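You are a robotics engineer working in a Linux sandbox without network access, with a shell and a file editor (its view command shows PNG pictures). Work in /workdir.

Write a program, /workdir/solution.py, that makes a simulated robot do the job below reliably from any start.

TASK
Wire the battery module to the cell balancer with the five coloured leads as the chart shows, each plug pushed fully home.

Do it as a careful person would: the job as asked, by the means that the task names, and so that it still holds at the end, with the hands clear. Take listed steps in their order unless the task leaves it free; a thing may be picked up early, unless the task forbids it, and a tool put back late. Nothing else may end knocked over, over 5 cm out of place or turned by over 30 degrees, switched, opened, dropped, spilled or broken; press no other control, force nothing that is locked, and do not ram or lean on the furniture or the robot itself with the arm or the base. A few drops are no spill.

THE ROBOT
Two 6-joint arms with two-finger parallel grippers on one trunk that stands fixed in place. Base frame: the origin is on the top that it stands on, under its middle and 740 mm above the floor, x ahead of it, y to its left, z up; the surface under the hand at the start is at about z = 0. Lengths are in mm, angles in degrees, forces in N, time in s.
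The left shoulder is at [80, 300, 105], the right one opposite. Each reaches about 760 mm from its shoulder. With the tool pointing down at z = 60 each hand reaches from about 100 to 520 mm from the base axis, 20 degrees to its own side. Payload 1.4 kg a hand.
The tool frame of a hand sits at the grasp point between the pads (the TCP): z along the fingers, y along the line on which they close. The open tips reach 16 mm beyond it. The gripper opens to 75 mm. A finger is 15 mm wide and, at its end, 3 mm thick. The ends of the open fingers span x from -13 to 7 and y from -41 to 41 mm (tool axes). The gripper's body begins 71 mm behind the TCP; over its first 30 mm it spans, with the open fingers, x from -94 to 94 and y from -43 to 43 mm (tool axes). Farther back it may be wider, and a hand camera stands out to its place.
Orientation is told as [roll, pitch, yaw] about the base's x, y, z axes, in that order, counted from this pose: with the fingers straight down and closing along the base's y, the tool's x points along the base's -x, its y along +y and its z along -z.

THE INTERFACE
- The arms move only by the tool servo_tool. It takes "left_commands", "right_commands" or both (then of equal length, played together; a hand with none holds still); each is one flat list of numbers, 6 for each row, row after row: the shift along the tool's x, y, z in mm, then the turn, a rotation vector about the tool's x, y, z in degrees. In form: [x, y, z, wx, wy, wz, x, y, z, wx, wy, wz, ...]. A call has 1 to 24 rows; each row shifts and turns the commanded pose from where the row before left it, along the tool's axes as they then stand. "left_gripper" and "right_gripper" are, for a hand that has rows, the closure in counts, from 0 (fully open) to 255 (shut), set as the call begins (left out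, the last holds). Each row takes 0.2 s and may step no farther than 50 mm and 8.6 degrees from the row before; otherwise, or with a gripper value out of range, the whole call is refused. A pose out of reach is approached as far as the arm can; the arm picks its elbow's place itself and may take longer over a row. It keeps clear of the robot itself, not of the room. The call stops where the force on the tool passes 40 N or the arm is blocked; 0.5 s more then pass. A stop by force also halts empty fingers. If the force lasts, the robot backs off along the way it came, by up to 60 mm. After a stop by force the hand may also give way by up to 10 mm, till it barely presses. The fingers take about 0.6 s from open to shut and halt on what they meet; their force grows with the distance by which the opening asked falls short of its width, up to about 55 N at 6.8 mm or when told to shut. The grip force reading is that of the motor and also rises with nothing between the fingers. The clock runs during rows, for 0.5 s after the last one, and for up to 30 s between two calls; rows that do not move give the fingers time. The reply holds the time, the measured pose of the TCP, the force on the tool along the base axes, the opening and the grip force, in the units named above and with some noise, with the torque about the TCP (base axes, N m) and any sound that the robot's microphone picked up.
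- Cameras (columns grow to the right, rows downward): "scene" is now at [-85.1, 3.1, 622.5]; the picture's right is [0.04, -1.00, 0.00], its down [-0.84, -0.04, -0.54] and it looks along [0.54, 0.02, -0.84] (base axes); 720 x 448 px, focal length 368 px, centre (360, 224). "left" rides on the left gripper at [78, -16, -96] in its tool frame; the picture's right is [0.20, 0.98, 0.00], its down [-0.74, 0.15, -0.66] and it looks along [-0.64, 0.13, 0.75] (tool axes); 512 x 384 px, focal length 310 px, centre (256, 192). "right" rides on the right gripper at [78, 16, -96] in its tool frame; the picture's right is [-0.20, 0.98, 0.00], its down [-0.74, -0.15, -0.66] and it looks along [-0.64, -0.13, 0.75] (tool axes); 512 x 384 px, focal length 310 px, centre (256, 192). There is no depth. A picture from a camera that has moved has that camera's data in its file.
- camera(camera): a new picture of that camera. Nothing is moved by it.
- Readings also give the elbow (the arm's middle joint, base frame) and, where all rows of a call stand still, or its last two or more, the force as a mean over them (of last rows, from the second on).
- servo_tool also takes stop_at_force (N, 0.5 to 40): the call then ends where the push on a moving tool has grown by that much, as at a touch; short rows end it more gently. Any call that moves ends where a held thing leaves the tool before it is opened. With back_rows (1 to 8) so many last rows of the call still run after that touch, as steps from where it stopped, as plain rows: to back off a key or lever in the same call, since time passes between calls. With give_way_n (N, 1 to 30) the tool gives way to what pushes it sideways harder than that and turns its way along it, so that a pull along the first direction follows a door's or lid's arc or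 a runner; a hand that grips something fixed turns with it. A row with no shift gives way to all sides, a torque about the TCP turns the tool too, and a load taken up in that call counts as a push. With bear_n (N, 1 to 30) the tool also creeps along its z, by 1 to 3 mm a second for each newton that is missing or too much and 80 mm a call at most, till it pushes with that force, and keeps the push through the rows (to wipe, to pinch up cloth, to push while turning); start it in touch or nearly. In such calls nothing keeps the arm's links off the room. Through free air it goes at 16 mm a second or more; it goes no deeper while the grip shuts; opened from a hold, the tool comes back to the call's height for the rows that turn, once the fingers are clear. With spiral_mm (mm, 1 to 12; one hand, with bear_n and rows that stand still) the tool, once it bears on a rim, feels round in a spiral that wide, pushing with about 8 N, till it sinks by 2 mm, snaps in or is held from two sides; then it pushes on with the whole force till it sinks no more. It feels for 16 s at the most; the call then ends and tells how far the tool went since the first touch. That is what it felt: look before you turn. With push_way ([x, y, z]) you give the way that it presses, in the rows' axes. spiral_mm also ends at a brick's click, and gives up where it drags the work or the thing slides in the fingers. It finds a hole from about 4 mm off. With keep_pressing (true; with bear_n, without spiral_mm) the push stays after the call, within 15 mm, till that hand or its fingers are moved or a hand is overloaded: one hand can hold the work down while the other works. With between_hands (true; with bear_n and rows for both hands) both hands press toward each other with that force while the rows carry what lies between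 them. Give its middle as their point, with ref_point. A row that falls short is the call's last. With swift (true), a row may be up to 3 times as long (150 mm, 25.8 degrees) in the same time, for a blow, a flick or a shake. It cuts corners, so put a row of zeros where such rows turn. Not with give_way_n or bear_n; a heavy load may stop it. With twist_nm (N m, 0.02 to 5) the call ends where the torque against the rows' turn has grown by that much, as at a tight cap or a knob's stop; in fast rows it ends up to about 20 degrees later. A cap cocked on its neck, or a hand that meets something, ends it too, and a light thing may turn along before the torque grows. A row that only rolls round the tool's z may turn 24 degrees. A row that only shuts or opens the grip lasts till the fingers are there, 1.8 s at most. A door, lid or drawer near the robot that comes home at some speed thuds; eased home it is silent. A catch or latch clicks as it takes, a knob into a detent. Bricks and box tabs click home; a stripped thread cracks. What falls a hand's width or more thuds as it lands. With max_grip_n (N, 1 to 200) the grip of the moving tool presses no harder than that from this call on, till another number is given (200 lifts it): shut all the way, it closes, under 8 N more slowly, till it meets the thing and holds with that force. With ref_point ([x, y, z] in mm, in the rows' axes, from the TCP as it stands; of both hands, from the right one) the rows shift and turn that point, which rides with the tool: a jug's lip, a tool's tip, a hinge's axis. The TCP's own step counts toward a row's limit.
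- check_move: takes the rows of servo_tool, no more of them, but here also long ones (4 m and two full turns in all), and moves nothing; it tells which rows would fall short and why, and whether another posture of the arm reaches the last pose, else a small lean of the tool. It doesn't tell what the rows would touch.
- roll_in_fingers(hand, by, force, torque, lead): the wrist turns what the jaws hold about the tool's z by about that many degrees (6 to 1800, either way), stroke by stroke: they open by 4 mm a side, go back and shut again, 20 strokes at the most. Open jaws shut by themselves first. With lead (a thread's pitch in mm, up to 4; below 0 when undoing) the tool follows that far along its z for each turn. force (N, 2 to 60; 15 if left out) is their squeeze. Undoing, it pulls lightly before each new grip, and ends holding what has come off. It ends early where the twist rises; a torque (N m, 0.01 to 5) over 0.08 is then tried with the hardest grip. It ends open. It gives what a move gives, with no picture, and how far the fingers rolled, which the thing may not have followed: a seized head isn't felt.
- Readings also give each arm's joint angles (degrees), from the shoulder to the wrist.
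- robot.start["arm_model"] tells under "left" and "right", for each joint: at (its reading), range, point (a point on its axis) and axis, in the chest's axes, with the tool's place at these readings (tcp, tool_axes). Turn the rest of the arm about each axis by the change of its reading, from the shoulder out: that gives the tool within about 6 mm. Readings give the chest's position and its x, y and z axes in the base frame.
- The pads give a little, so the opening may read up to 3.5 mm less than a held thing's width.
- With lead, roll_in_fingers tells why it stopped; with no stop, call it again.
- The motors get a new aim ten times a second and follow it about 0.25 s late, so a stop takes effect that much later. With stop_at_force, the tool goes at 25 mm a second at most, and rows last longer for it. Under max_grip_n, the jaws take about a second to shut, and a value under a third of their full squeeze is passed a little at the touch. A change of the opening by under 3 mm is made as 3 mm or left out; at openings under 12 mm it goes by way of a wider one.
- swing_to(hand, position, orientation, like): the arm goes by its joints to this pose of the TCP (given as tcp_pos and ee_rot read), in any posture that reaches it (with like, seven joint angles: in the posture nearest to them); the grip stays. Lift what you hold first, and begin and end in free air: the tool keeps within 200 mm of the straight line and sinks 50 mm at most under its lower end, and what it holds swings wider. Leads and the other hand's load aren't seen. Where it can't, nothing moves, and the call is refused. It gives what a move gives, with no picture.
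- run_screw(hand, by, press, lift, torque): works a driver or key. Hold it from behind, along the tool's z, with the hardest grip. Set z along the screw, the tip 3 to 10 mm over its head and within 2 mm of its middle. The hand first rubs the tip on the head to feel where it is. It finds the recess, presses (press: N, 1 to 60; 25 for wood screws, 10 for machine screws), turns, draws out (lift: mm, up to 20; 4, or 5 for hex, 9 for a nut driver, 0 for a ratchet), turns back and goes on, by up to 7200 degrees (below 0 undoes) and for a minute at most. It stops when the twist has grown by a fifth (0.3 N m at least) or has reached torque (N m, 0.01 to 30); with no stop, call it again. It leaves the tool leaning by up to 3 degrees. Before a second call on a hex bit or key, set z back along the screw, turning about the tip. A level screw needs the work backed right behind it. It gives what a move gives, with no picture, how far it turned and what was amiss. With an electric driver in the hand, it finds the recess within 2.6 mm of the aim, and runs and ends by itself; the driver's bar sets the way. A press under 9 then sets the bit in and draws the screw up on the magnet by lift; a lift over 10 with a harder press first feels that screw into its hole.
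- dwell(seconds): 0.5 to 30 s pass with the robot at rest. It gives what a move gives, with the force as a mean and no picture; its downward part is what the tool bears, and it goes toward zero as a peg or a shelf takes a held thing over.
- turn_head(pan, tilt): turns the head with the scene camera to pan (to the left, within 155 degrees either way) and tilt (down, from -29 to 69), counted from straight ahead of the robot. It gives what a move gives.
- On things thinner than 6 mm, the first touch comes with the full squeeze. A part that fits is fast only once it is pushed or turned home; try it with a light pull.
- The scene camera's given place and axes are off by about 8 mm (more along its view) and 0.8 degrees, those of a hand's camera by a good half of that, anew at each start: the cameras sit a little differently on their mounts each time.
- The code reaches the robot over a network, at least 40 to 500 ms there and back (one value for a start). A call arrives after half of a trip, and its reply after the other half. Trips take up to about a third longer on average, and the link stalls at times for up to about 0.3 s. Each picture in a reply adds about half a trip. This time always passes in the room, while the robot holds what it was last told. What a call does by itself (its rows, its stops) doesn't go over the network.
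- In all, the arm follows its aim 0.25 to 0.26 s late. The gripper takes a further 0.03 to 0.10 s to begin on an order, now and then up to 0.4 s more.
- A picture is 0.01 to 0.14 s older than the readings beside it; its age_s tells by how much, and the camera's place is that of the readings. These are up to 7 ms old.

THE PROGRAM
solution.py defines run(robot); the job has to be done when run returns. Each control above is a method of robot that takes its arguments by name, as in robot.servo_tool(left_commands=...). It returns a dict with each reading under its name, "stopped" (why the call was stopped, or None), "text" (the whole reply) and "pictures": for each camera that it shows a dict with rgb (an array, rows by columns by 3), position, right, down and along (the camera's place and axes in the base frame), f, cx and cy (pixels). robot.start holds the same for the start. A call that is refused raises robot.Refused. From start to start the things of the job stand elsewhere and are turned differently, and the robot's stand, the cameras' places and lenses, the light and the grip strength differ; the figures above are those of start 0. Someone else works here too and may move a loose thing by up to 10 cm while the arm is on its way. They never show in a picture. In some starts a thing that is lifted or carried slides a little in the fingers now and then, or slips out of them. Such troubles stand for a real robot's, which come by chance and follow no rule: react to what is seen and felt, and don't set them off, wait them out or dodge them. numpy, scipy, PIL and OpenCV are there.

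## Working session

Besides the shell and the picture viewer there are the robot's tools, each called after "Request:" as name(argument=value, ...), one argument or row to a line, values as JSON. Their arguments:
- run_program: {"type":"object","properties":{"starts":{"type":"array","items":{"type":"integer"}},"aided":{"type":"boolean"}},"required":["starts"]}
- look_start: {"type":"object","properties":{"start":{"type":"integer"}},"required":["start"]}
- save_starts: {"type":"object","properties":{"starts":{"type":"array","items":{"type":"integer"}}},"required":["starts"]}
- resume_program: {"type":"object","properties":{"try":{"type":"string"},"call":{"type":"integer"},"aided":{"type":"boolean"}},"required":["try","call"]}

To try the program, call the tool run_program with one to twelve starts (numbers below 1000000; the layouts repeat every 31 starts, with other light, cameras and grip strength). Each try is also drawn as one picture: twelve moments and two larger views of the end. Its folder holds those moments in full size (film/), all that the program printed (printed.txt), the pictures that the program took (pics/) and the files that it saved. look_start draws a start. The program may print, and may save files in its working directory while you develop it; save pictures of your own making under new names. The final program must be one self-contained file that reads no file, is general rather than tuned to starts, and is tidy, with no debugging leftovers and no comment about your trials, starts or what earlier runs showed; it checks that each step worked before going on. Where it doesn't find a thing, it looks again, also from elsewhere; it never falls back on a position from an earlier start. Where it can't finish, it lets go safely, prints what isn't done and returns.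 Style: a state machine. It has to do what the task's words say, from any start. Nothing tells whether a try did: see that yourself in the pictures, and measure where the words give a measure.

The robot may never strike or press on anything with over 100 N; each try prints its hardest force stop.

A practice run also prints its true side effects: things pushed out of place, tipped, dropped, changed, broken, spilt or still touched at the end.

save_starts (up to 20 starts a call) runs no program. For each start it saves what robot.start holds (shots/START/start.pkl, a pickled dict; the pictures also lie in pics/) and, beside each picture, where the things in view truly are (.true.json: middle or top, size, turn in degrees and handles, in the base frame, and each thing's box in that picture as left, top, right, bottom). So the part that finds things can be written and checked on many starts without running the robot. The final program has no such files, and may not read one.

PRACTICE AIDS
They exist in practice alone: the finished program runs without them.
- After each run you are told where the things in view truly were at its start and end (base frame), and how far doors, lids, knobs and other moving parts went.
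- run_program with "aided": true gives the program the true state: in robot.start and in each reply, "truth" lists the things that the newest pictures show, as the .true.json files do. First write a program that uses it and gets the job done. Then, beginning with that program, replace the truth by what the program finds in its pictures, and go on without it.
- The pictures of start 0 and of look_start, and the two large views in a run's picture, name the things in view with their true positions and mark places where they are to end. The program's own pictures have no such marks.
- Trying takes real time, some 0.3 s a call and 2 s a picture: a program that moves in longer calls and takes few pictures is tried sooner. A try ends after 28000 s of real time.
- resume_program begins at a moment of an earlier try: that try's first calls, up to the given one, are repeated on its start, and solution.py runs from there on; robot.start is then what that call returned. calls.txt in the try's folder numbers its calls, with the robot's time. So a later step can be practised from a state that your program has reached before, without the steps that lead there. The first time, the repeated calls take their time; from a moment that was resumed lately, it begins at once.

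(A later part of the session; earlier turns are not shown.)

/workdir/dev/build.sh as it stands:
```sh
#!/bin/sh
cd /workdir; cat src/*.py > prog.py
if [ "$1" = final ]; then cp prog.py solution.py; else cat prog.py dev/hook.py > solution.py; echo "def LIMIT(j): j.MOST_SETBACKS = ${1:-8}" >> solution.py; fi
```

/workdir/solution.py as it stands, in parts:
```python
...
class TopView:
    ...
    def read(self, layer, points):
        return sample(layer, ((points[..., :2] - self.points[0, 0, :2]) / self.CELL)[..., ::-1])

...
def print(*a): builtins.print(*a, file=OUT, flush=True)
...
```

```bash
cd /workdir && cat src/b_sight.py
```

```text
# ---------------------------------------------------------------- sight

GAMMA, BLUR_GAMMA = 2.2, 1.5
CHART_BEHIND = 265
TABLE_COLOUR = np.array([0.555, 1.0, 0.8], np.float32)
LEAD_COLOURS = {"red": (1.44, 0.35, 0.35), "yellow": (1.72, 1.43, 0.3), "white": (1.8, 1.8, 1.8), "blue": (0.39, 0.7, 1.3)}

# Points of an outline, the way along it and out of it, and the colour channel and its outward slope there.
Outline = namedtuple("Outline", "points along outward channel slope")
Sighting = namedtuple("Sighting", "merit frame")


def ramp(values, zero, one):
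    return np.clip((values - zero) / (one - zero), 0, 1)


def tint_of(linear):
    """A colour with the table's colour taken out of it: what is left of red, and of blue as the imaginary part."""
    rest = linear - linear[..., 1:2] * TABLE_COLOUR ** GAMMA
    return rest[..., 0] + 1j * rest[..., 2]


def sample(image, pixels):
    flat = pixels.reshape(-1, 2).astype(np.float32)
    rows = np.resize(flat, (len(flat) // 1024 + 1, 1024, 2))
    values = cv2.remap(image, rows, None, cv2.INTER_LINEAR).reshape(-1, *image.shape[2:])
    return values[:len(flat)].reshape(pixels.shape[:-1] + image.shape[2:])


def outline_part(points, along, outward, channel, slope):
    count = len(points)
    return Outline(np.asarray(points, float), np.broadcast_to(along, (count, 3)), np.broadcast_to(outward, (count, 3)),
                   np.full(count, channel), np.full(count, slope))


def joined(parts):
    return Outline(*map(np.concatenate, zip(*parts)))


def ring(centre, radius, count, channel, slope):
    angles = (np.arange(count) + 0.5) * 2 * np.pi / count
    outward = np.outer(np.cos(angles), Y) + np.outer(np.sin(angles), Z)
    return outline_part(centre + radius * outward, np.cross(X, outward), outward, channel, slope)


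def selected(outline, mask):
    return Outline(*(field[mask] for field in outline))


def face_outline(box, free_rows):
    shade = 1 if box.light_face else -1
    across, up = np.linspace(-0.47, 0.47, 30) * box.width, np.linspace(0.08, 0.92, 10) * box.face_top
    parts = [outline_part(grid(0, across, FOOT), Y, -Z, "green", 1),
             outline_part(grid(0, across[::2], box.face_top), Y, Z, "light", 1)]
    parts += [outline_part(grid(0, side * box.width / 2, up), Z, side * Y, "light", -shade) for side in (-1, 1)]
    parts += [ring(socket_in_box(row)[:3, 3], DISC_RADIUS, 20, "light", shade) for row in ROWS]
    parts += [ring(socket_in_box(row)[:3, 3], HOLE_RADIUS, 8, "light", 1) for row in free_rows]
    return joined(parts)


def finger_outline(width):
    """The silhouette of the wide open fingers as the hand's camera sees it."""
    back = np.arange(1.5, 57, 1.5)
    thickness = np.interp(back, FINGER_STATIONS, FINGER_THICKNESS)
    breadth = np.interp(back, FINGER_STATIONS, FINGER_BREADTH)
    parts = []
    for side in (-1, 1):
        inner = np.c_[0 * back, np.full(len(back), side * width / 2), -back]
        for points, outward in ((inner + np.outer(thickness, side * Y), side * Y), ((inner - np.outer(breadth, X))[back < 45], -X),
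                                (grid(0, side * (width / 2 + np.array([0.7, 1.1, 1.5])), 0), Z)):
            points = on_finger(points)
            parts.append(outline_part(points, np.gradient(points, axis=0), outward, "light", 1))
    return joined(parts)


def plug_outline(colour, eye):
    """The silhouette of a barrel and its boot as seen from a point in the plug's frame."""
    bearing = np.arctan2(eye[2], eye[1])
    spread = np.arccos(min(1, PLUG_RADIUS / norm(eye[1:])))
    parts = []
    for x in (0, -BARREL):
        rim = ring(x * X, PLUG_RADIUS, 36, colour, -1)
        near_side = rim.outward @ eye > PLUG_RADIUS
        end_seen = eye[0] > 0 if x == 0 else eye[0] < -BARREL
        toward_cable = np.abs(rim.outward @ (0, np.cos(bearing), np.sin(bearing))) > 0.88
        way = np.tile(X if x == 0 else -X, (36, 1))
        oblique = norm(eye[1:]) > 0.5 * abs(eye[0])
        parts.append(selected(rim._replace(outward=way if oblique else rim.outward),
                              (near_side != end_seen) & ~(toward_cable & ((x < 0) or oblique))))
    for angle in (bearing - spread, bearing + spread):
        outward = np.array([0, np.cos(angle), np.sin(angle)])
        parts.append(outline_part(grid(np.linspace(2 - BARREL, -2, 10), 0, 0) + PLUG_RADIUS * outward, X, outward, colour, -1))
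    return joined(parts)


class Belief:
    """Named blocks of numbers with one joint Gaussian spread."""

    def __init__(self):
        self.slots, self.mean, self.cov = {}, np.zeros(0), np.zeros((0, 0))

    def __getitem__(self, name):
        return self.mean[self.slots[name]]

    def reset(self, name, sigma, mean=0):
        if name not in self.slots:
            self.slots[name] = len(self.mean) + np.arange(len(sigma))
            self.mean, self.cov = np.pad(self.mean, (0, len(sigma))), np.pad(self.cov, (0, len(sigma)))
        slot = self.slots[name]
        self.mean[slot], self.cov[slot], self.cov[:, slot] = mean, 0, 0
        self.loosen(name, sigma)

    def loosen(self, name, sigma):
        self.cov[self.slots[name], self.slots[name]] += np.square(sigma)


class View:
    """One picture, its colour channels, and where its camera stood according to the belief."""

    def __init__(self, picture, blocks, camera, tool=None):
        self.blocks, self.camera, self.tool = blocks, camera, tool
        self.focal, self.centre = picture["f"], np.array([picture["cx"], picture["cy"]]) - 0.5
        rgb = cv2.GaussianBlur(picture["rgb"].astype(np.float32), (0, 0), 0.7)
        table = rgb[(rgb[..., 1] > 1.3 * rgb[..., 0]) & (rgb[..., 1] > 1.05 * rgb[..., 2]) & (rgb[..., 1] > 70)]
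        gain = TABLE_COLOUR / (np.median(table, 0) if len(table) > 3000 else 135 * TABLE_COLOUR)
        rgb, self.brightest = rgb * gain.astype(np.float32), 250 * gain
        self.blend, self.linear = rgb ** BLUR_GAMMA, rgb ** GAMMA
        r, g, b = np.moveaxis(rgb, -1, 0)
        total = r + g + b + 0.3
        light, green = np.log(total / 3 + 0.08), 4 * (g - 0.7 * r - 0.3 * b) / total
        self.channels = {
            "light": light, "green": green,
            "red": 2 * (r - np.maximum(g, b)) / total,
            "yellow": 2.5 * (np.minimum(r, g) - b) / total,
            "blue": 3 * (b - np.maximum(r, g)) / total,
            "white": np.log(rgb.min(-1) + 0.2),
            "black": -0.5 * light - green,
        }
        self.free = np.zeros(r.shape, np.uint8)
        self.free[3:-3, 3:-3] = 1
        self.free_of_fixtures = self.free

    def likeness(self, name):
        """How much each pixel looks like a surface of that colour, from 0 to 1."""
        channel, zero, one = {"green": ("green", 0.2, 0.4), "white": ("white", -0.1, 0.25),
                              "blue": ("blue", 0, 0.4), "black": ("light", -0.2, -0.5)}[name]
        return ramp(self.channels[channel], zero, one)

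    def project(self, points, frame=np.eye(4)):
        local = apply(inv(self.camera()) @ frame, points)
        return np.where(local[..., 2:] > 1, local[..., :2] / np.maximum(local[..., 2:], 1) * self.focal + self.centre, -99)

    def cover(self, points, frame=np.eye(4), margin=3):
        """Mark the convex hull of some points as hiding what lies behind it."""
        local = apply(inv(self.camera()) @ frame, points)
        pixels = self.project(np.asarray(points)[local[:, 2] > 10], frame)
        if len(pixels) > 2:
            hull = cv2.convexHull(np.round(pixels).astype(np.int32))
            cv2.fillConvexPoly(self.free, hull, 0)
            cv2.polylines(self.free, [hull], True, 0, max(1, 2 * margin))

    def shows(self, points, frame=np.eye(4)):
        return sample(self.free, self.project(points, frame)) > 0

    def trace(self, outline, frame):
        """Where an outline falls in the picture, and its outward normals there."""
        pixels = self.project(outline.points, frame)
        along = self.project(outline.points + 0.3 * outline.along, frame) - pixels
        normals = along[:, ::-1] * (1, -1) / (norm(along, axis=1, keepdims=True) + 1e-9)
        outward = self.project(outline.points + 0.3 * outline.outward, frame) - pixels
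        return pixels, normals * np.sign((outward * normals).sum(1, keepdims=True))

    def edges(self, outline, pixels, normals, reach):
        """The offset of the best edge along each normal, and whether there is one.

        A colour channel picks the edge. Plain contrast then places it, since the channels favour one side of a blurred edge.
        """
        steps = np.arange(-reach - 2.5, reach + 2.51, 0.5)
        probes = pixels[:, None] + normals[:, None] * steps[:, None]
        values, colours = np.zeros(probes.shape[:2]), sample(self.blend, probes)
        for name in set(outline.channel):
            values[outline.channel == name] = sample(self.channels[name], probes[outline.channel == name])
        slopes, steps = (values[:, 2:] - values[:, :-2]) * outline.slope[:, None], steps[1:-1]
        contrast, each = norm(colours[:, 2:] - colours[:, :-2], axis=-1), np.arange(len(pixels))
        chosen = np.argmax((slopes * np.exp(-0.5 * (steps / reach) ** 2))[:, 4:-4], 1) + 4
        peak = np.argmax(contrast * (np.abs(np.arange(len(steps)) - chosen[:, None]) <= 3) * (slopes > 0), 1).clip(1, len(steps) - 2)
        a, b, c = (contrast[each, peak + k] for k in (-1, 0, 1))
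        fine = np.clip(0.25 * (a - c) / np.minimum(a - 2 * b + c, -1e-6), -0.25, 0.25)
        return steps[peak] + fine, (b >= a) & (b >= c) & (slopes[each, chosen] > 0.03)

    def share_on_edges(self, outline, frame):
        if len(outline.points) < 30:
            return 0
        misses, found = self.edges(outline, *self.trace(outline, frame), 1.5)
        return np.mean(found & (np.abs(misses) < 0.8))

    def edge_directions(self, names):
        fields = []
        for name in names:
            smooth = cv2.GaussianBlur(self.channels[name], (0, 0), 1.3)
            slope = np.dstack([cv2.Sobel(smooth, -1, 1, 0), cv2.Sobel(smooth, -1, 0, 1)]) / 8
            fields.append(slope / np.sqrt((slope ** 2).sum(-1, keepdims=True) + 0.02 ** 2))
        return np.array(fields)


class Fit:
    """Corrects the belief so that an outline, carried by a believed frame, lies on the edges of a picture."""

    def __init__(self, belief, view, outline, frame, blocks):
        self.belief, self.view, self.outline, self.frame = belief, view, outline, frame
        self.slots = np.concatenate([belief.slots[name] for name in view.blocks + blocks])
        self.prior, self.cov = belief.mean.copy(), belief.cov[np.ix_(self.slots, self.slots)]
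        self.hits, self.gain = 0.0, None

    def linearised(self):
        pixels, normals = self.view.trace(self.outline, self.frame())
        columns = []
        for slot in self.slots:
            self.belief.mean[slot] += 1e-4
            columns.append((self.view.project(self.outline.points, self.frame()) - pixels) / 1e-4)
            self.belief.mean[slot] -= 1e-4
        return pixels, normals, np.stack(columns, -1)

    def step(self, jacobian, misses, weights):
        moved = (self.belief.mean - self.prior)[self.slots]
        weighted = jacobian.T * weights
        self.gain = inv(np.eye(len(self.slots)) + weighted @ jacobian @ self.cov)
        self.information = self.gain @ weighted @ jacobian
        pull = self.gain @ weighted @ (misses + jacobian @ moved)
        self.belief.mean = self.prior + self.belief.cov[:, self.slots] @ pull

    def search(self, offset):
        """Try shifts of the outline, set off in its frame and in several shapes that the belief allows, and adopt the best."""
        pixels, normals, jacobian = self.linearised()
        values, vectors = np.linalg.eigh(self.cov)
        root = vectors * np.sqrt(np.maximum(values, 0))
        shift = jacobian.mean(0) @ root
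        spread = norm(shift, axis=1)
        if spread.max() < 1.5:
            return
        modes, sizes, _ = np.linalg.svd(((jacobian - jacobian.mean(0)) @ root).reshape(-1, len(root)), full_matrices=False)
        levels = [np.linspace(-2, 2, min(7, 2 * int(size / len(pixels) ** 0.5 / 1.2) + 1) + 2)[1:-1] * 1.3 * size for size in sizes[:3]]
        du, dv = (np.arange(-int(s * 1.5 + 1), int(s * 1.5 + 2)) * 2 for s in np.minimum(spread, 22))
        penalty = 0.012 * ((du / spread[0]) ** 2 + (dv[:, None] / spread[1]) ** 2)
        names, channel = np.unique(self.outline.channel, return_inverse=True)
        fields = self.view.edge_directions(names)
        best, found, start = -np.inf, pixels, self.view.project(self.outline.points + offset, self.frame())
        for amounts in itertools.product(*levels):
            shape = start + (modes[:, :3] @ amounts).reshape(-1, 2)
            u, v = np.round(shape).astype(int).T
            met = fields[channel[:, None, None], np.clip(v[:, None, None] + dv[:, None], 0, fields.shape[1] - 1),
                         np.clip(u[:, None, None] + du, 0, fields.shape[2] - 1)]
            score = np.einsum("nvuk,nk->vu", met, normals * self.outline.slope[:, None]) / len(shape) - penalty
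            if score.max() > best:
                row, column = np.unravel_index(score.argmax(), score.shape)
                best, found = score.max(), shape + (du[column], dv[row])
        for _ in range(2):
            self.step(jacobian.reshape(-1, len(root)), (found - pixels).ravel(), np.full(pixels.size, 5 / len(pixels)))
            pixels, normals, jacobian = self.linearised()

    def run(self, least_hits, offset=0):
        """Fit, and tell which share of the outline has met an edge. If it is too small, the fit is undone and counts as 0."""
        if len(self.outline.points) < 10:
            return 0
        self.search(offset)
        for reach in (4, 3, 2, 1.5, 1.5):
            pixels, normals, jacobian = self.linearised()
            misses, found = self.view.edges(self.outline, pixels, normals, reach)
            weights = found / (1 + (3 * misses / reach) ** 2) * min(4, 150 / len(pixels))
            self.step(np.einsum("nk,nkj->nj", normals, jacobian), misses, weights)
        self.hits = np.mean(found & (np.abs(misses) < 0.8))
        if self.hits < least_hits:
            self.belief.mean = self.prior
            return 0
        across = self.belief.cov[:, self.slots]
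        cov = self.belief.cov - across @ self.information @ across.T
        self.belief.cov = (cov + cov.T) / 2
        return self.hits


def search_box(view, box):
    """Roughly where a box stands, from the colours of its face, its top and the table before it."""
    across = np.linspace(-0.45, 0.45, 8) * box.width
    parts = [(grid(0, across, np.array([0.12, 0.85]) * box.face_top), "white" if box.light_face else "black", 1),
             (grid((15, 110), across, box.top), "blue" if box.light_face else "white", 1),
             (grid(0, (-0.58 * box.width, 0.58 * box.width), np.linspace(10, 90, 4)), "white" if box.light_face else "black", -0.4),
             (grid((15, 60, 110), (-0.58 * box.width, 0.58 * box.width), box.top), "blue" if box.light_face else "white", -0.4),
             (grid(-10, across, 0), "green", 1)]
    maps = {name: cv2.blur(view.likeness(name), (3, 3)) for _, name, _ in parts}
    places = grid(np.arange(240, 660, 8), np.arange(-400, 400, 8), 0)
    best = (-np.inf, None)
    for heading in radians(np.arange(-66, 67, 6)):
        score = sum(weight * sample(maps[name], view.project(places[:, None] + points @ turn(heading * Z).T)).mean(1)
                    for points, name, weight in parts)
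        if score.max() > best[0]:
            best = (score.max(), (*places[score.argmax(), :2], heading))
    return best[1] if best[0] > 1.5 else None


class TopView:
    """A part of the table as one picture shows it, drawn from straight above."""
    CELL = 2

    def __init__(self, view, boxes, low, high):
        self.eye, self.brightest = view.camera()[:3, 3], view.brightest
        axes = [np.arange(a, b, self.CELL) for a, b in zip(low, high)]
        self.points = grid(*axes, PLUG_RADIUS).reshape(len(axes[0]), -1, 3)
        pixels = view.project(self.points)
        self.seen, self.shaded = view.shows(self.points), np.zeros(self.points.shape[:2], bool)
        for name, frame in boxes.items():
            self.seen &= ~hidden_by_box(BOXES[name], frame, self.eye, self.points, 2)
            self.shaded |= box_gap(BOXES[name], frame, self.points) < 14
        self.table = sample(view.likeness("green"), pixels) * self.seen
        self.layers = {colour: self.covered_by(colour, sample(view.linear, pixels)) for colour in COLOURS}
        self.bare_but_for = {colour: np.maximum(self.table, cv2.dilate(ramp(layer, 0.1, 0.3), np.ones((3, 3))))
                             for colour, layer in self.layers.items()}

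    def covered_by(self, colour, linear):
        """The share of each cell that a lead of that colour covers."""
        tint, green = tint_of(linear), linear[..., 1]
        if colour == "black":
            around = cv2.medianBlur(np.clip(np.where(self.seen, green, 1) * 128, 1, 255).astype(np.uint8), 19) / 128
            return (ramp(green / around, 0.9, 0.3) * ramp(np.abs(tint), 0.5, 0.25) * self.seen).astype(np.float32)
        true, overexposed = tint_of(np.minimum(LEAD_COLOURS[colour], [[np.inf] * 3, self.brightest]) ** GAMMA)
        hue, tolerance = np.angle(tint), 0.6 if colour == "blue" else 0.22
        off = np.abs(hue - np.clip(hue, *np.sort(np.angle([true, overexposed]))))
        return (ramp(np.abs(tint), 0.15, abs(overexposed)) * ramp(off, 1.3 * tolerance, 0.7 * tolerance) * self.seen).astype(np.float32)

    def read(self, layer, points):
        return sample(layer, ((points[..., :2] - self.points[0, 0, :2]) / self.CELL)[..., ::-1])

    def clutter(self, points, moved=None):
        return 1 - self.read(self.bare_but_for.get(moved, self.table), points).mean()

    def plugs(self, colour):
        """The plugs of one colour, best first: each a short thick bar with a cable at one end."""
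        layer = self.layers[colour]
        offsets = grid(*[np.arange(-12, 13) * self.CELL] * 2).reshape(25, 25, 2)
        headings, scores = radians(np.arange(0, 180, 7.5)), []
        for heading in headings:
            along, aside = np.moveaxis(np.abs(offsets @ turn(heading * Z)[:2, :2]), -1, 0)
            barrel = ramp(along, 15, 13) * ramp(aside, 6, 4)
            border = ramp(along, 23, 21) * ramp(aside, 15, 13) * np.where(along < 17, ramp(aside, 8, 10), ramp(aside, 4, 6))
            scores.append(cv2.filter2D(layer, -1, barrel / barrel.sum() - 1.3 * border / border.sum()))
        best, which = np.max(scores, 0), np.argmax(scores, 0)
        best *= (cv2.blur(self.table, (17, 17)) > 0.3) & ~(self.shaded & (colour == "black"))
        found = []
        while best.max() > 0.55 and len(found) < 4:
            cell = np.unravel_index(best.argmax(), best.shape)
            middle, heading = self.points[cell], headings[which[cell]]
            (ahead, _), (behind, way) = sorted((self.cable_behind(layer, middle, h), h) for h in (heading, heading - np.pi))
            merit = best[cell] + 0.5 * min(behind - ahead, 0.4) - 0.2
            if behind > 0.15 and merit > 0.5:
                found.append(Sighting(merit, upright(*middle[:2], way, PLUG_RADIUS) @ pose(BARREL / 2 * X)))
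            along, aside = np.moveaxis(np.abs((self.points - middle) @ turn(heading * Z))[..., :2], -1, 0)
            best[(along < 30) & (aside < 10)] = 0
        return sorted(found, key=lambda sighting: -sighting.merit)

    def follow_cable(self, colour, start):
        """Frames on a cable from a point near it to its far end, each with the length so far. They point back along it."""
        cells = self.points[(self.layers[colour] > 0.25) & ~(self.shaded & (colour == "black")) & (norm(self.points - start, axis=-1) < 350)]
        cells = np.vstack([start, cells[::1 + len(cells) // 1500]])
        gaps, longest, chain = cdist(cells, cells), 0, []
        for hop in (20, 45):
            hops = np.where(gaps < hop, gaps + 1, 0)
            hops[0] = np.where(gaps[0] < 2 * hop, 2 * gaps[0] + 1, 0)
            lengths, before = dijkstra(hops, indices=0, return_predecessors=True)
            lengths[np.isinf(lengths)] = 0
            if longest < min(lengths.max(), 0.7 * CABLE):
                longest, chain = lengths.max(), [lengths.argmax()]
                while chain[0]:
                    chain.insert(0, before[chain[0]])
        if len(chain) < 3:
            return []
        points = np.array([cells[gaps[k] < 6].mean(0) for k in chain])
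        ways, lengths = -np.gradient(points, axis=0), np.cumsum(norm(np.diff(points, axis=0), axis=1))
        return [(length, upright(*point[:2], bearing_of(way), PLUG_RADIUS)) for length, point, way in zip(lengths, points[1:], ways[1:])]

    def shown_at(self, point):
        """Where a point above the table appears in this view."""
        return self.eye + (point - self.eye) * (self.eye[2] - PLUG_RADIUS) / (self.eye[2] - point[2])

    def cable_behind(self, layer, middle, heading):
        radii, angles = np.arange(18, 56, 3), heading + np.pi + np.linspace(-0.4, 0.4, 15)
        fan = middle[:2] + radii[:, None, None] * np.c_[np.cos(angles), np.sin(angles)]
        hidden = 1 - self.read(self.seen.astype(np.float32), fan)
        return np.maximum(self.read(layer, fan), 0.25 * hidden).max(1).mean()


def read_chart(view, balancer):
    """The row of each colour on the chart behind the boxes, from the top; None if its bars can't be made out."""
    plane = grid(CHART_BEHIND, np.arange(-300, 500, 2), np.arange(400, 40, -1)).reshape(400, 360, 3)
    channels = {colour: view.channels[colour] for colour in ("yellow", "blue", "red")}
    channels["black"] = -0.5 * view.channels["light"] - 2 * np.maximum(np.max(list(channels.values()), 0), 0)

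    def bars(channel, pixels):
        strength = sample(channel, pixels)
        above_ground = strength[:, 12:-12] - np.maximum(strength[:, :-24], strength[:, 24:])
        return cv2.erode(cv2.blur(above_ground, (3, 5)), np.ones((45, 1)))

    slanted = [view.project(plane + slope * (plane[..., 1:2] - 100) * Z, balancer) for slope in np.linspace(-0.2, 0.2, 9)]
    pixels = max(slanted, key=lambda pixels: sum(bars(channels[colour], pixels).max() for colour in ("yellow", "blue", "red")))
    column = bars(channels["yellow"], pixels).max(1).argmax()
    near = slice(max(column - 25, 0), column + 25)
    profiles = {colour: bars(channel, pixels)[near].max(0) for colour, channel in channels.items()}
    top = min(profile.argmax() for profile in profiles.values())
    pitch = np.diff(sorted(profile.argmax() for profile in profiles.values())).min()
    places = {colour: (profile.argmax() - top) / max(pitch, 1) for colour, profile in profiles.items()}
    faint = min(map(max, profiles.values())) < 0.15 or profiles["black"].max() < 0.3
    uneven = pitch < 20 or any(abs(place - round(place)) > 0.4 or place > 4.5 for place in places.values())
    if faint or uneven or pixels[column, 0, 1] < 0:
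        return None
    rows = {colour: round(place) for colour, place in places.items()}
    borders = np.median(np.abs(np.diff(sample(view.channels["light"], pixels)[near], axis=1)), 0)[12:]
    free = [row for row in range(max(rows.values()) - 4, 5) if row not in rows.values()]
    rows["white"] = max(free, key=lambda row: borders[np.abs(np.arange(len(borders)) - top - row * pitch) < 8].sum())
    return {colour: row - min(rows.values()) for colour, row in rows.items()}
```

```bash
cd /workdir && sh dev/build.sh final && cp -r src tmp/src_036 && python3 -m pyflakes solution.py 2>&1 | head; awk 'length>160{print FILENAME": "FNR": "length}' solution.py; wc solution.py; grep -nE "open\(|pickle|truth|debug|TODO|start [0-9]|trial run" solution.py; python3 - <<'E'
import ast,re,collections
s=open('solution.py').read(); t=ast.parse(s)
names=set()
for n in ast.walk(t):
    if isinstance(n,(ast.FunctionDef,ast.ClassDef)): names.add(n.name)
    if isinstance(n,ast.Name) and isinstance(n.ctx,ast.Store): names.add(n.id)
    if isinstance(n,ast.Attribute) and isinstance(n.ctx,ast.Store): names.add(n.attr)
    if isinstance(n,ast.arg): names.add(n.arg)
    if isinstance(n,ast.alias): names.add(n.asname or n.name)
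c=collections.Counter(re.findall(r'\w+',s))
print([n for n in names if c[n]<2])
E
grep -n "print(" solution.py; grep -n "#" solution.py | cut -c1-170
```

```text
python3.13: No module named pyflakes
  1924  11985 101236 solution.py
['__getitem__']
1492:                print(f"{state.__name__}: {trouble}")
1508:        print("Not done: " + ", ".join(f"{colour} lead to the {name}" for colour, name in missing) if missing else "All ten plugs are home.")
1556:        print("The boxes or the chart could not be made out.")
1799:            print(f"The {task.colour} plug hasn't snapped into the {task.box} yet.")
1864:                    print(f"The {colour} plug doesn't look home in the {box}.")
29:# ---------------------------------------------------------------- geometry
239:# ---------------------------------------------------------------- sight
246:# Points of an outline, the way along it and out of it, and the colour channel and its outward slope there.
660:    # Spreads of a plug's pose about its grip place: when first seen and by how much it may have moved, on the table and in the hand.
664:    # A plug lies flat or, more rarely, rests on its pin or on its boot.
666:    # Angles by which a plug may have swung in the fingers, each with the merit that a fit can reach by chance.
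890:# ---------------------------------------------------------------- motion
1148:# ---------------------------------------------------------------- job
1152:# A cable is pinched only lightly: the thin fingertips would dig into it if they shut all the way.
1159:# Poses from which to look at a lying plug: the tool's pitch in degrees, and how far back and up from the grip.
1161:# Aims for the pin, aside and up from the middle of the hole.
1164:# Forces with which to feel for the hole. A pin that is in sinks by GIVE between them; one on the rim reads DEPTH_ON_RIM.
1166:# Pushes along the socket, aside and up.
1169:# A plug that stands out by less than the first gap is home, by less than the second it is past its snap.
1172:# A plug on the table, its cable, and whether it is seen itself or only that cable.
1174:# Plugging: take the plug that lies at `place` with this grip, and push it into a box with the hand leaning.
1176:# Pressing: take a new hold of a plug that sticks in its socket, and push it home.
1178:# Drawing: take hold of a lead at `place`, and lay that part of it down at `goal`. The grips are those at either end.
1180:# A way to shift a lead from a hold to a goal, with the places where its loose plugs will then lie.
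1276:    # ---- the order of work
1328:    # ---- ways to do it
1368:    # ---- drawing a lead clear
1483:        # A picture that is too poor to be worked out is a setback like any other.
1533:    # ---- getting ready
1574:    # ---- choosing the next plug
1649:    # ---- taking it
1720:    # ---- plugging it in
1869:    # ---- getting out of trouble
```

Request:
run_program(
  starts=[1008,1009,1010,1011,1012,1013,1014,1015],
  aided=false,
)

```text
start 1008: the program ran to its end; ended at 653 s after 421 calls; force stops 0; side effects: none; picture: runs/036_start1008/film.png
truly, at the start (base frame, mm): black balance lead middle [296.0, 166.0, 2.0]; black banana plug middle [398.0, 207.0, 6.0], turned -87.0 degrees; black banana plug middle [402.0, 138.0, 6.0], turned -87.0 degrees; white balance lead middle [161.0, 34.0, 2.0]; white banana plug middle [262.0, 78.0, 6.0], turned -85.0 degrees; white banana plug middle [268.0, 8.0, 6.0], turned -85.0 degrees; yellow balance lead middle [348.0, 434.0, 2.0]; yellow banana plug middle [457.0, 416.0, 6.0], turned -118.0 degrees; yellow banana plug middle [424.0, 355.0, 6.0], turned -118.0 degrees; blue balance lead middle [399.0, -176.0, 2.0]; blue banana plug middle [513.0, -194.0, 6.0], turned -128.0 degrees; blue banana plug middle [470.0, -249.0, 6.0], turned -128.0 degrees; red balance lead middle [250.0, 25.0, 3.0]; red banana plug middle [348.0, 75.0, 6.0], turned -82.0 degrees; red banana plug middle [357.0, 6.0, 6.0], turned -82.0 degrees; tapped module middle [523.0, 180.0, 57.0], turned -89.0 degrees
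truly, at the end (base frame, mm): black balance lead middle [340.0, 144.0, 18.0]; black banana plug middle [445.0, 247.0, 40.0], turned -89.0 degrees; black banana plug middle [410.0, 30.0, 40.0], turned -90.0 degrees; white balance lead middle [339.0, 111.0, 22.0]; white banana plug middle [445.0, 213.0, 40.0], turned -89.0 degrees; white banana plug middle [410.0, -4.0, 40.0], turned -90.0 degrees; yellow balance lead middle [351.0, 80.0, 31.0]; yellow banana plug middle [410.0, -38.0, 40.0], turned -91.0 degrees; yellow banana plug middle [446.0, 179.0, 40.0], turned -89.0 degrees; blue balance lead middle [350.0, 42.0, 35.0]; blue banana plug middle [410.0, -72.0, 40.0], turned -90.0 degrees; blue banana plug middle [446.0, 145.0, 40.0], turned -88.0 degrees; red balance lead middle [341.0, 9.0, 18.0]; red banana plug middle [447.0, 111.0, 40.0], turned -89.0 degrees; red banana plug middle [410.0, -106.0, 40.0], turned -91.0 degrees
All ten plugs are home.

start 1009: the program ran to its end; ended at 772 s after 488 calls; force stops 0; side effects: none; picture: runs/036_start1009/film.png
truly, at the start (base frame, mm): black balance lead middle [203.0, 77.0, 2.0]; black banana plug middle [302.0, 126.0, 6.0], turned -83.0 degrees; black banana plug middle [311.0, 57.0, 6.0], turned -83.0 degrees; white balance lead middle [251.0, -180.0, 3.0]; white banana plug middle [370.0, -165.0, 6.0], turned -92.0 degrees; white banana plug middle [336.0, -197.0, 6.0], turned -77.0 degrees; yellow balance lead middle [257.0, 182.0, 2.0]; yellow banana plug middle [354.0, 234.0, 6.0], turned -81.0 degrees; yellow banana plug middle [365.0, 165.0, 6.0], turned -81.0 degrees; blue balance lead middle [243.0, -309.0, 2.0]; blue banana plug middle [347.0, -273.0,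 6.0], turned -89.0 degrees; blue banana plug middle [348.0, -343.0, 6.0], turned -89.0 degrees; red balance lead middle [232.0, -90.0, 2.0]; red banana plug middle [301.0, -4.0, 6.0], turned -56.0 degrees; red banana plug middle [340.0, -63.0, 6.0], turned -60.0 degrees; tapped module middle [501.0, 75.0, 57.0], turned -91.0 degrees
truly, at the end (base frame, mm): black balance lead middle [329.0, 41.0, 18.0]; black banana plug middle [425.0, 144.0, 40.0], turned -91.0 degrees; black banana plug middle [410.0, -70.0, 40.0], turned -90.0 degrees; white balance lead middle [340.0, -1.0, 32.0]; white banana plug middle [410.0, -104.0, 40.0], turned -91.0 degrees; white banana plug middle [424.0, 110.0, 40.0], turned -91.0 degrees; yellow balance lead middle [336.0, -22.0, 30.0]; yellow banana plug middle [410.0, -138.0, 40.0], turned -91.0 degrees; yellow banana plug middle [423.0, 76.0, 40.0], turned -91.0 degrees; blue balance lead middle [340.0, -58.0, 32.0]; blue banana plug middle [410.0, -172.0, 40.0], turned -90.0 degrees; blue banana plug middle [423.0, 42.0, 40.0], turned -91.0 degrees; red balance lead middle [329.0, -95.0, 18.0]; red banana plug middle [422.0, 8.0, 40.0], turned -91.0 degrees; red banana plug middle [410.0, -206.0, 40.0], turned -90.0 degrees
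The white plug doesn't look home in the balancer.
All ten plugs are home.

start 1010: the program ran to its end; ended at 902 s after 476 calls; force stops 1, the hardest at 40 N; side effects: none; picture: runs/036_start1010/film.png
truly, at the start (base frame, mm): black balance lead middle [279.0, 169.0, 2.0]; black banana plug middle [371.0, 230.0, 6.0], turned -75.0 degrees; black banana plug middle [389.0, 162.0, 6.0], turned -75.0 degrees; white balance lead middle [251.0, 53.0, 2.0]; white banana plug middle [365.0, 68.0, 6.0], turned -101.0 degrees; white banana plug middle [341.0, 0.0, 6.0], turned -98.0 degrees; yellow balance lead middle [374.0, 313.0, 2.0]; yellow banana plug middle [441.0, 401.0, 6.0], turned -56.0 degrees; yellow banana plug middle [480.0, 343.0, 6.0], turned -56.0 degrees; blue balance lead middle [202.0, -152.0, 2.0]; blue banana plug middle [312.0, -142.0, 6.0], turned -103.0 degrees; blue banana plug middle [296.0, -210.0, 6.0], turned -103.0 degrees; red balance lead middle [261.0, 69.0, 3.0]; red banana plug middle [355.0, 105.0, 6.0], turned -89.0 degrees; red banana plug middle [374.0, 39.0, 6.0], turned -93.0 degrees; tapped module middle [535.0, 175.0, 57.0], turned -85.0 degrees
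truly, at the end (base frame, mm): black balance lead middle [342.0, 142.0, 19.0]; black banana plug middle [452.0, 236.0, 40.0], turned -85.0 degrees; black banana plug middle [410.0, 30.0, 40.0], turned -90.0 degrees; white balance lead middle [358.0, 98.0, 30.0]; white banana plug middle [410.0, -4.0, 40.0], turned -90.0 degrees; white banana plug middle [455.0, 202.0, 40.0], turned -84.0 degrees; yellow balance lead middle [351.0, 76.0, 29.0]; yellow banana plug middle [410.0, -38.0, 40.0], turned -91.0 degrees; yellow banana plug middle [458.0, 168.0, 40.0], turned -85.0 degrees; blue balance lead middle [353.0, 36.0, 34.0]; blue banana plug middle [410.0, -72.0, 40.0], turned -90.0 degrees; blue banana plug middle [461.0, 134.0, 40.0], turned -85.0 degrees; red balance lead middle [349.0, 5.0, 18.0]; red banana plug middle [464.0, 100.0, 40.0], turned -85.0 degrees; red banana plug middle [410.0, -106.0, 40.0], turned -91.0 degrees
carry: the arm was stopped
All ten plugs are home.

start 1011: the program ran to its end; ended at 703 s after 408 calls; force stops 0; side effects: none; picture: runs/036_start1011/film.png
truly, at the start (base frame, mm): black balance lead middle [239.0, 98.0, 2.0]; black banana plug middle [348.0, 112.0, 6.0], turned -101.0 degrees; black banana plug middle [334.0, 44.0, 6.0], turned -101.0 degrees; white balance lead middle [226.0, -108.0, 4.0]; white banana plug middle [335.0, -123.0, 6.0], turned -117.0 degrees; white banana plug middle [303.0, -185.0, 6.0], turned -115.0 degrees; yellow balance lead middle [315.0, 202.0, 2.0]; yellow banana plug middle [373.0, 295.0, 6.0], turned -51.0 degrees; yellow banana plug middle [417.0, 241.0, 6.0], turned -51.0 degrees; blue balance lead middle [330.0, -290.0, 2.0]; blue banana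 plug middle [440.0, -279.0, 6.0], turned -102.0 degrees; blue banana plug middle [425.0, -347.0, 6.0], turned -102.0 degrees; red balance lead middle [240.0, -58.0, 2.0]; red banana plug middle [337.0, -8.0, 6.0], turned -81.0 degrees; red banana plug middle [350.0, -77.0, 6.0], turned -83.0 degrees; tapped module middle [520.0, 83.0, 57.0], turned -77.0 degrees
truly, at the end (base frame, mm): black balance lead middle [328.0, 27.0, 18.0]; black banana plug middle [429.0, 132.0, 40.0], turned -77.0 degrees; black banana plug middle [410.0, -70.0, 40.0], turned -90.0 degrees; white balance lead middle [331.0, -4.0, 21.0]; white banana plug middle [437.0, 99.0, 40.0], turned -77.0 degrees; white banana plug middle [410.0, -104.0, 40.0], turned -90.0 degrees; yellow balance lead middle [351.0, -35.0, 32.0]; yellow banana plug middle [410.0, -138.0, 40.0], turned -90.0 degrees; yellow banana plug middle [445.0, 66.0, 40.0], turned -77.0 degrees; blue balance lead middle [350.0, -67.0, 35.0]; blue banana plug middle [410.0, -172.0, 40.0], turned -90.0 degrees; blue banana plug middle [452.0, 33.0, 40.0], turned -77.0 degrees; red balance lead middle [346.0, -101.0, 18.0]; red banana plug middle [460.0, -1.0, 40.0], turned -77.0 degrees; red banana plug middle [410.0, -206.0, 40.0], turned -90.0 degrees
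All ten plugs are home.

start 1012: the program ran to its end; ended at 842 s after 545 calls; force stops 0; side effects: none; picture: runs/036_start1012/film.png
truly, at the start (base frame, mm): black balance lead middle [236.0, 74.0, 2.0]; black banana plug middle [328.0, 134.0, 6.0], turned -76.0 degrees; black banana plug middle [345.0, 66.0, 6.0], turned -76.0 degrees; white balance lead middle [202.0, -111.0, 4.0]; white banana plug middle [311.0, -103.0, 6.0], turned -100.0 degrees; white banana plug middle [295.0, -169.0, 6.0], turned -108.0 degrees; yellow balance lead middle [304.0, 284.0, 2.0]; yellow banana plug middle [414.0, 291.0, 6.0], turned -105.0 degrees; yellow banana plug middle [396.0, 224.0, 6.0], turned -105.0 degrees; blue balance lead middle [308.0, -286.0, 2.0]; blue banana plug middle [418.0, -292.0, 6.0], turned -112.0 degrees; blue banana plug middle [392.0, -357.0, 6.0], turned -112.0 degrees; red balance lead middle [234.0, -37.0, 2.0]; red banana plug middle [333.0, 10.0, 6.0], turned -83.0 degrees; red banana plug middle [341.0, -59.0, 6.0], turned -84.0 degrees; tapped module middle [478.0, 82.0, 57.0], turned -95.0 degrees
truly, at the end (base frame, mm): black balance lead middle [323.0, 44.0, 19.0]; black banana plug middle [406.0, 156.0, 40.0], turned -94.0 degrees; black banana plug middle [410.0, -70.0, 40.0], turned -90.0 degrees; white balance lead middle [321.0, 7.0, 20.0]; white banana plug middle [404.0, 122.0, 40.0], turned -94.0 degrees; white banana plug middle [410.0, -104.0, 40.0], turned -90.0 degrees; yellow balance lead middle [327.0, -19.0, 31.0]; yellow banana plug middle [410.0, -138.0, 40.0], turned -91.0 degrees; yellow banana plug middle [401.0, 88.0, 40.0], turned -94.0 degrees; blue balance lead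 middle [329.0, -54.0, 29.0]; blue banana plug middle [410.0, -172.0, 40.0], turned -90.0 degrees; blue banana plug middle [398.0, 54.0, 40.0], turned -94.0 degrees; red balance lead middle [319.0, -94.0, 17.0]; red banana plug middle [396.0, 20.0, 40.0], turned -94.0 degrees; red banana plug middle [410.0, -206.0, 40.0], turned -90.0 degrees
The white plug hasn't snapped into the module yet.
The white plug doesn't look home in the module.
All ten plugs are home.

start 1013: the program ran to its end; ended at 740 s after 483 calls; force stops 0; side effects: none; picture: runs/036_start1013/film.png
truly, at the start (base frame, mm): black balance lead middle [240.0, -16.0, 2.0]; black banana plug middle [338.0, 34.0, 6.0], turned -82.0 degrees; black banana plug middle [348.0, -35.0, 6.0], turned -82.0 degrees; white balance lead middle [216.0, -233.0, 2.0]; white banana plug middle [325.0, -200.0, 6.0], turned -91.0 degrees; white banana plug middle [314.0, -269.0, 6.0], turned -91.0 degrees; yellow balance lead middle [212.0, 105.0, 2.0]; yellow banana plug middle [304.0, 166.0, 6.0], turned -75.0 degrees; yellow banana plug middle [322.0, 99.0, 6.0], turned -75.0 degrees; blue balance lead middle [288.0, -338.0, 2.0]; blue banana plug middle [394.0, -369.0, 6.0], turned -125.0 degrees; blue banana plug middle [354.0, -427.0, 6.0], turned -125.0 degrees; red balance lead middle [267.0, -125.0, 2.0]; red banana plug middle [358.0, -74.0, 6.0], turned -79.0 degrees; red banana plug middle [381.0, -139.0, 6.0], turned -84.0 degrees; tapped module middle [501.0, -22.0, 57.0], turned -80.0 degrees
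truly, at the end (base frame, mm): black balance lead middle [320.0, -74.0, 19.0]; black banana plug middle [414.0, 32.0, 40.0], turned -80.0 degrees; black banana plug middle [410.0, -170.0, 40.0], turned -90.0 degrees; white balance lead middle [324.0, -113.0, 22.0]; white banana plug middle [419.0, -2.0, 40.0], turned -80.0 degrees; white banana plug middle [410.0, -204.0, 40.0], turned -90.0 degrees; yellow balance lead middle [341.0, -139.0, 33.0]; yellow banana plug middle [410.0, -238.0, 40.0], turned -90.0 degrees; yellow banana plug middle [425.0, -35.0, 40.0], turned -80.0 degrees; blue balance lead middle [337.0, -169.0, 35.0]; blue banana plug middle [410.0, -272.0, 40.0], turned -90.0 degrees; blue banana plug middle [431.0, -69.0, 40.0], turned -80.0 degrees; red balance lead middle [332.0, -202.0, 19.0]; red banana plug middle [437.0, -102.0, 40.0], turned -80.0 degrees; red banana plug middle [410.0, -306.0, 40.0], turned -89.0 degrees
enter: the plug has slipped in the fingers
All ten plugs are home.

start 1014: the program ran to its end; ended at 899 s after 488 calls; force stops 1, the hardest at 40 N; side effects: none; picture: runs/036_start1014/film.png
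truly, at the start (base frame, mm): black balance lead middle [221.0, 99.0, 2.0]; black banana plug middle [324.0, 140.0, 6.0], turned -87.0 degrees; black banana plug middle [327.0, 70.0, 6.0], turned -87.0 degrees; white balance lead middle [203.0, -176.0, 2.0]; white banana plug middle [301.0, -125.0, 6.0], turned -81.0 degrees; white banana plug middle [311.0, -194.0, 6.0], turned -81.0 degrees; yellow balance lead middle [346.0, 211.0, 2.0]; yellow banana plug middle [410.0, 300.0, 6.0], turned -55.0 degrees; yellow banana plug middle [451.0, 243.0, 6.0], turned -55.0 degrees; blue balance lead middle [279.0, -302.0, 2.0]; blue banana plug middle [372.0, -243.0, 6.0], turned -76.0 degrees; blue banana plug middle [389.0, -311.0, 6.0], turned -76.0 degrees; red balance lead middle [204.0, -37.0, 2.0]; red banana plug middle [306.0, 4.0, 6.0], turned -87.0 degrees; red banana plug middle [310.0, -65.0, 6.0], turned -87.0 degrees; tapped module middle [484.0, 88.0, 57.0], turned -83.0 degrees
truly, at the end (base frame, mm): black balance lead middle [316.0, 35.0, 20.0]; black banana plug middle [399.0, 147.0, 40.0], turned -83.0 degrees; black banana plug middle [410.0, -70.0, 40.0], turned -90.0 degrees; white balance lead middle [332.0, -5.0, 33.0]; white banana plug middle [410.0, -104.0, 40.0], turned -90.0 degrees; white banana plug middle [403.0, 113.0, 40.0], turned -83.0 degrees; yellow balance lead middle [330.0, -29.0, 32.0]; yellow banana plug middle [410.0, -138.0, 40.0], turned -91.0 degrees; yellow banana plug middle [407.0, 79.0, 40.0], turned -83.0 degrees; blue balance lead middle [334.0, -62.0, 32.0]; blue banana plug middle [410.0, -172.0, 40.0], turned -90.0 degrees; blue banana plug middle [411.0, 45.0, 40.0], turned -83.0 degrees; red balance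 lead middle [324.0, -99.0, 18.0]; red banana plug middle [415.0, 11.0, 40.0], turned -83.0 degrees; red banana plug middle [410.0, -206.0, 40.0], turned -90.0 degrees
All ten plugs are home.

start 1015: the program ran to its end; ended at 1085 s after 627 calls; force stops 0; side effects: none; picture: runs/036_start1015/film.png
truly, at the start (base frame, mm): black balance lead middle [208.0, 103.0, 2.0]; black banana plug middle [315.0, 126.0, 6.0], turned -97.0 degrees; black banana plug middle [307.0, 56.0, 6.0], turned -97.0 degrees; white balance lead middle [252.0, -107.0, 2.0]; white banana plug middle [367.0, -113.0, 6.0], turned -120.0 degrees; white banana plug middle [331.0, -173.0, 6.0], turned -120.0 degrees; yellow balance lead middle [316.0, 229.0, 2.0]; yellow banana plug middle [414.0, 278.0, 6.0], turned -82.0 degrees; yellow banana plug middle [423.0, 209.0, 6.0], turned -82.0 degrees; blue balance lead middle [335.0, -301.0, 2.0]; blue banana plug middle [441.0, -269.0, 6.0], turned -92.0 degrees; blue banana plug middle [439.0, -339.0, 6.0], turned -92.0 degrees; red balance lead middle [203.0, -14.0, 2.0]; red banana plug middle [311.0, 8.0, 6.0], turned -97.0 degrees; red banana plug middle [302.0, -62.0, 6.0], turned -97.0 degrees; tapped module middle [498.0, 73.0, 57.0], turned -86.0 degrees
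truly, at the end (base frame, mm): black balance lead middle [322.0, 35.0, 20.0]; black banana plug middle [416.0, 135.0, 40.0], turned -86.0 degrees; black banana plug middle [410.0, -70.0, 40.0], turned -90.0 degrees; white balance lead middle [344.0, -11.0, 31.0]; white banana plug middle [418.0, 101.0, 40.0], turned 94.0 degrees; white banana plug middle [410.0, -104.0, 40.0], turned 90.0 degrees; yellow balance lead middle [356.0, -32.0, 53.0]; yellow banana plug middle [410.0, -138.0, 40.0], turned -90.0 degrees; yellow banana plug middle [421.0, 67.0, 40.0], turned -86.0 degrees; blue balance lead middle [339.0, -66.0, 35.0]; blue banana plug middle [410.0, -172.0, 40.0], turned -90.0 degrees; blue banana plug middle [423.0, 33.0, 40.0], turned -86.0 degrees; red balance lead middle [328.0, -103.0, 17.0]; red banana plug middle [426.0, -1.0, 40.0], turned -86.0 degrees; red banana plug middle [410.0, -206.0, 40.0], turned -90.0 degrees
All ten plugs are home.
```

```bash
cd /workdir && cmp prog.py solution.py && md5sum solution.py && ls runs/036_start1012 runs/036_start1012/film && cat runs/036_start1012/printed.txt && cat runs/036_start1009/printed.txt
```

```text
d321e6dfb0584014ee6d0d9cdc5a1488  solution.py
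runs/036_start1012:
calls.txt
film
film.png
pics
printed.txt
solution.py

runs/036_start1012/film:
00_0s.png
01_45s.png
02_93s.png
03_130s.png
04_197s.png
05_288s.png
06_405s.png
07_502s.png
08_561s.png
09_647s.png
10_742s.png
11_842s.png
The white plug hasn't snapped into the module yet.
The white plug doesn't look home in the module.
All ten plugs are home.
The white plug doesn't look home in the balancer.
All ten plugs are home.
```

View /workdir/runs/036_start1012/film.png

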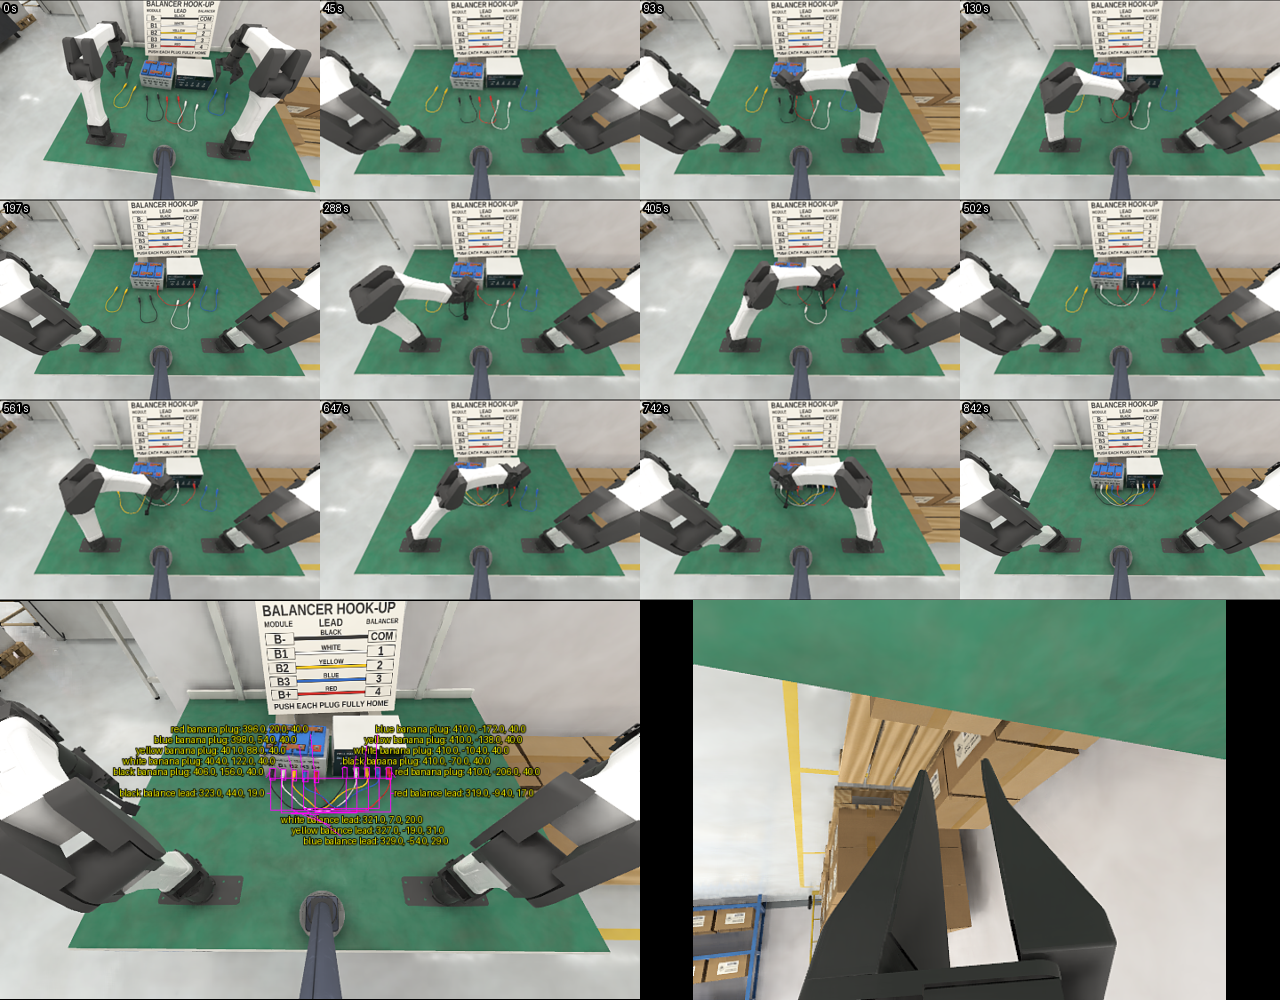

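```bash
cd /workdir && cat > dev/depth.py <<'E'
import sys, numpy as np
# start: module x, y, yaw ; module plugs black..red ; balancer plugs' x
for line in sys.stdin:
    if not line.strip(): continue
    v = [float(t) for t in line.split()]
    s, m, yaw, P = int(v[0]), np.array(v[1:3]), np.radians(v[3] + 90), np.array(v[4:14]).reshape(5, 2)
    ax = np.array([np.cos(yaw), np.sin(yaw)]); ay = np.array([-ax[1], ax[0]])
    d, a = (m - P) @ ax, (P - m) @ ay
    print(s, 'before module middle', d.round(1), 'off line', np.abs(d - np.polyval(np.polyfit(a, d, 1), a)).max().round(1), 'aside', a.round())
E
python3 dev/depth.py <<'E'
1008 523 180 -89 445 247 445 213 446 179 446 145 447 111
1009 501 75 -91 425 144 424 110 423 76 423 42 422 8
1010 535 175 -85 452 236 455 202 458 168 461 134 464 100
1011 520 83 -77 429 132 437 99 445 66 452 33 460 -1
1012 478 82 -95 406 156 404 122 401 88 398 54 396 20
1013 501 -22 -80 414 32 419 -2 425 -35 431 -69 437 -102
1014 484 88 -83 399 147 403 113 407 79 411 45 415 11
1015 498 73 -86 416 135 418 101 421 67 423 33 426 -1
E
grep -n -iE "stop|blocked|thud" runs/036_start1010/calls.txt runs/036_start1014/calls.txt | cut -c1-200 | head; head -3 runs/036_start1010/calls.txt | cut -c1-200
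```

```text
1008 before module middle [76.8 77.4 77.  77.6 77.2] off line 0.3 aside [ 68.  34.   0. -34. -68.]
1009 before module middle [77.2 77.6 78.  77.4 77.8] off line 0.4 aside [ 68.  34.  -0. -34. -68.]
1010 before module middle [77.4 77.3 77.3 77.3 77.3] off line 0.0 aside [ 68.  34.  -0. -34. -69.]
1011 before module middle [77.6 77.3 76.9 77.5 77.4] off line 0.4 aside [ 68.  34.   0. -33. -68.]
1012 before module middle [78.2 77.2 77.2 77.3 76.3] off line 0.4 aside [ 67.  33.  -1. -35. -69.]
1013 before module middle [76.3 77.3 77.1 77.1 76.9] off line 0.4 aside [ 68.  34.   0. -34. -68.]
1014 before module middle [77.2 77.3 77.5 77.7 77.9] off line 0.0 aside [ 69.  35.   0. -34. -68.]
1015 before module middle [77.5 77.9 77.2 77.6 77. ] off line 0.3 aside [ 68.  34.  -1. -35. -69.]
1 4.9 s servo_tool
2 5.2 s camera
3 10.8 s servo_tool
```

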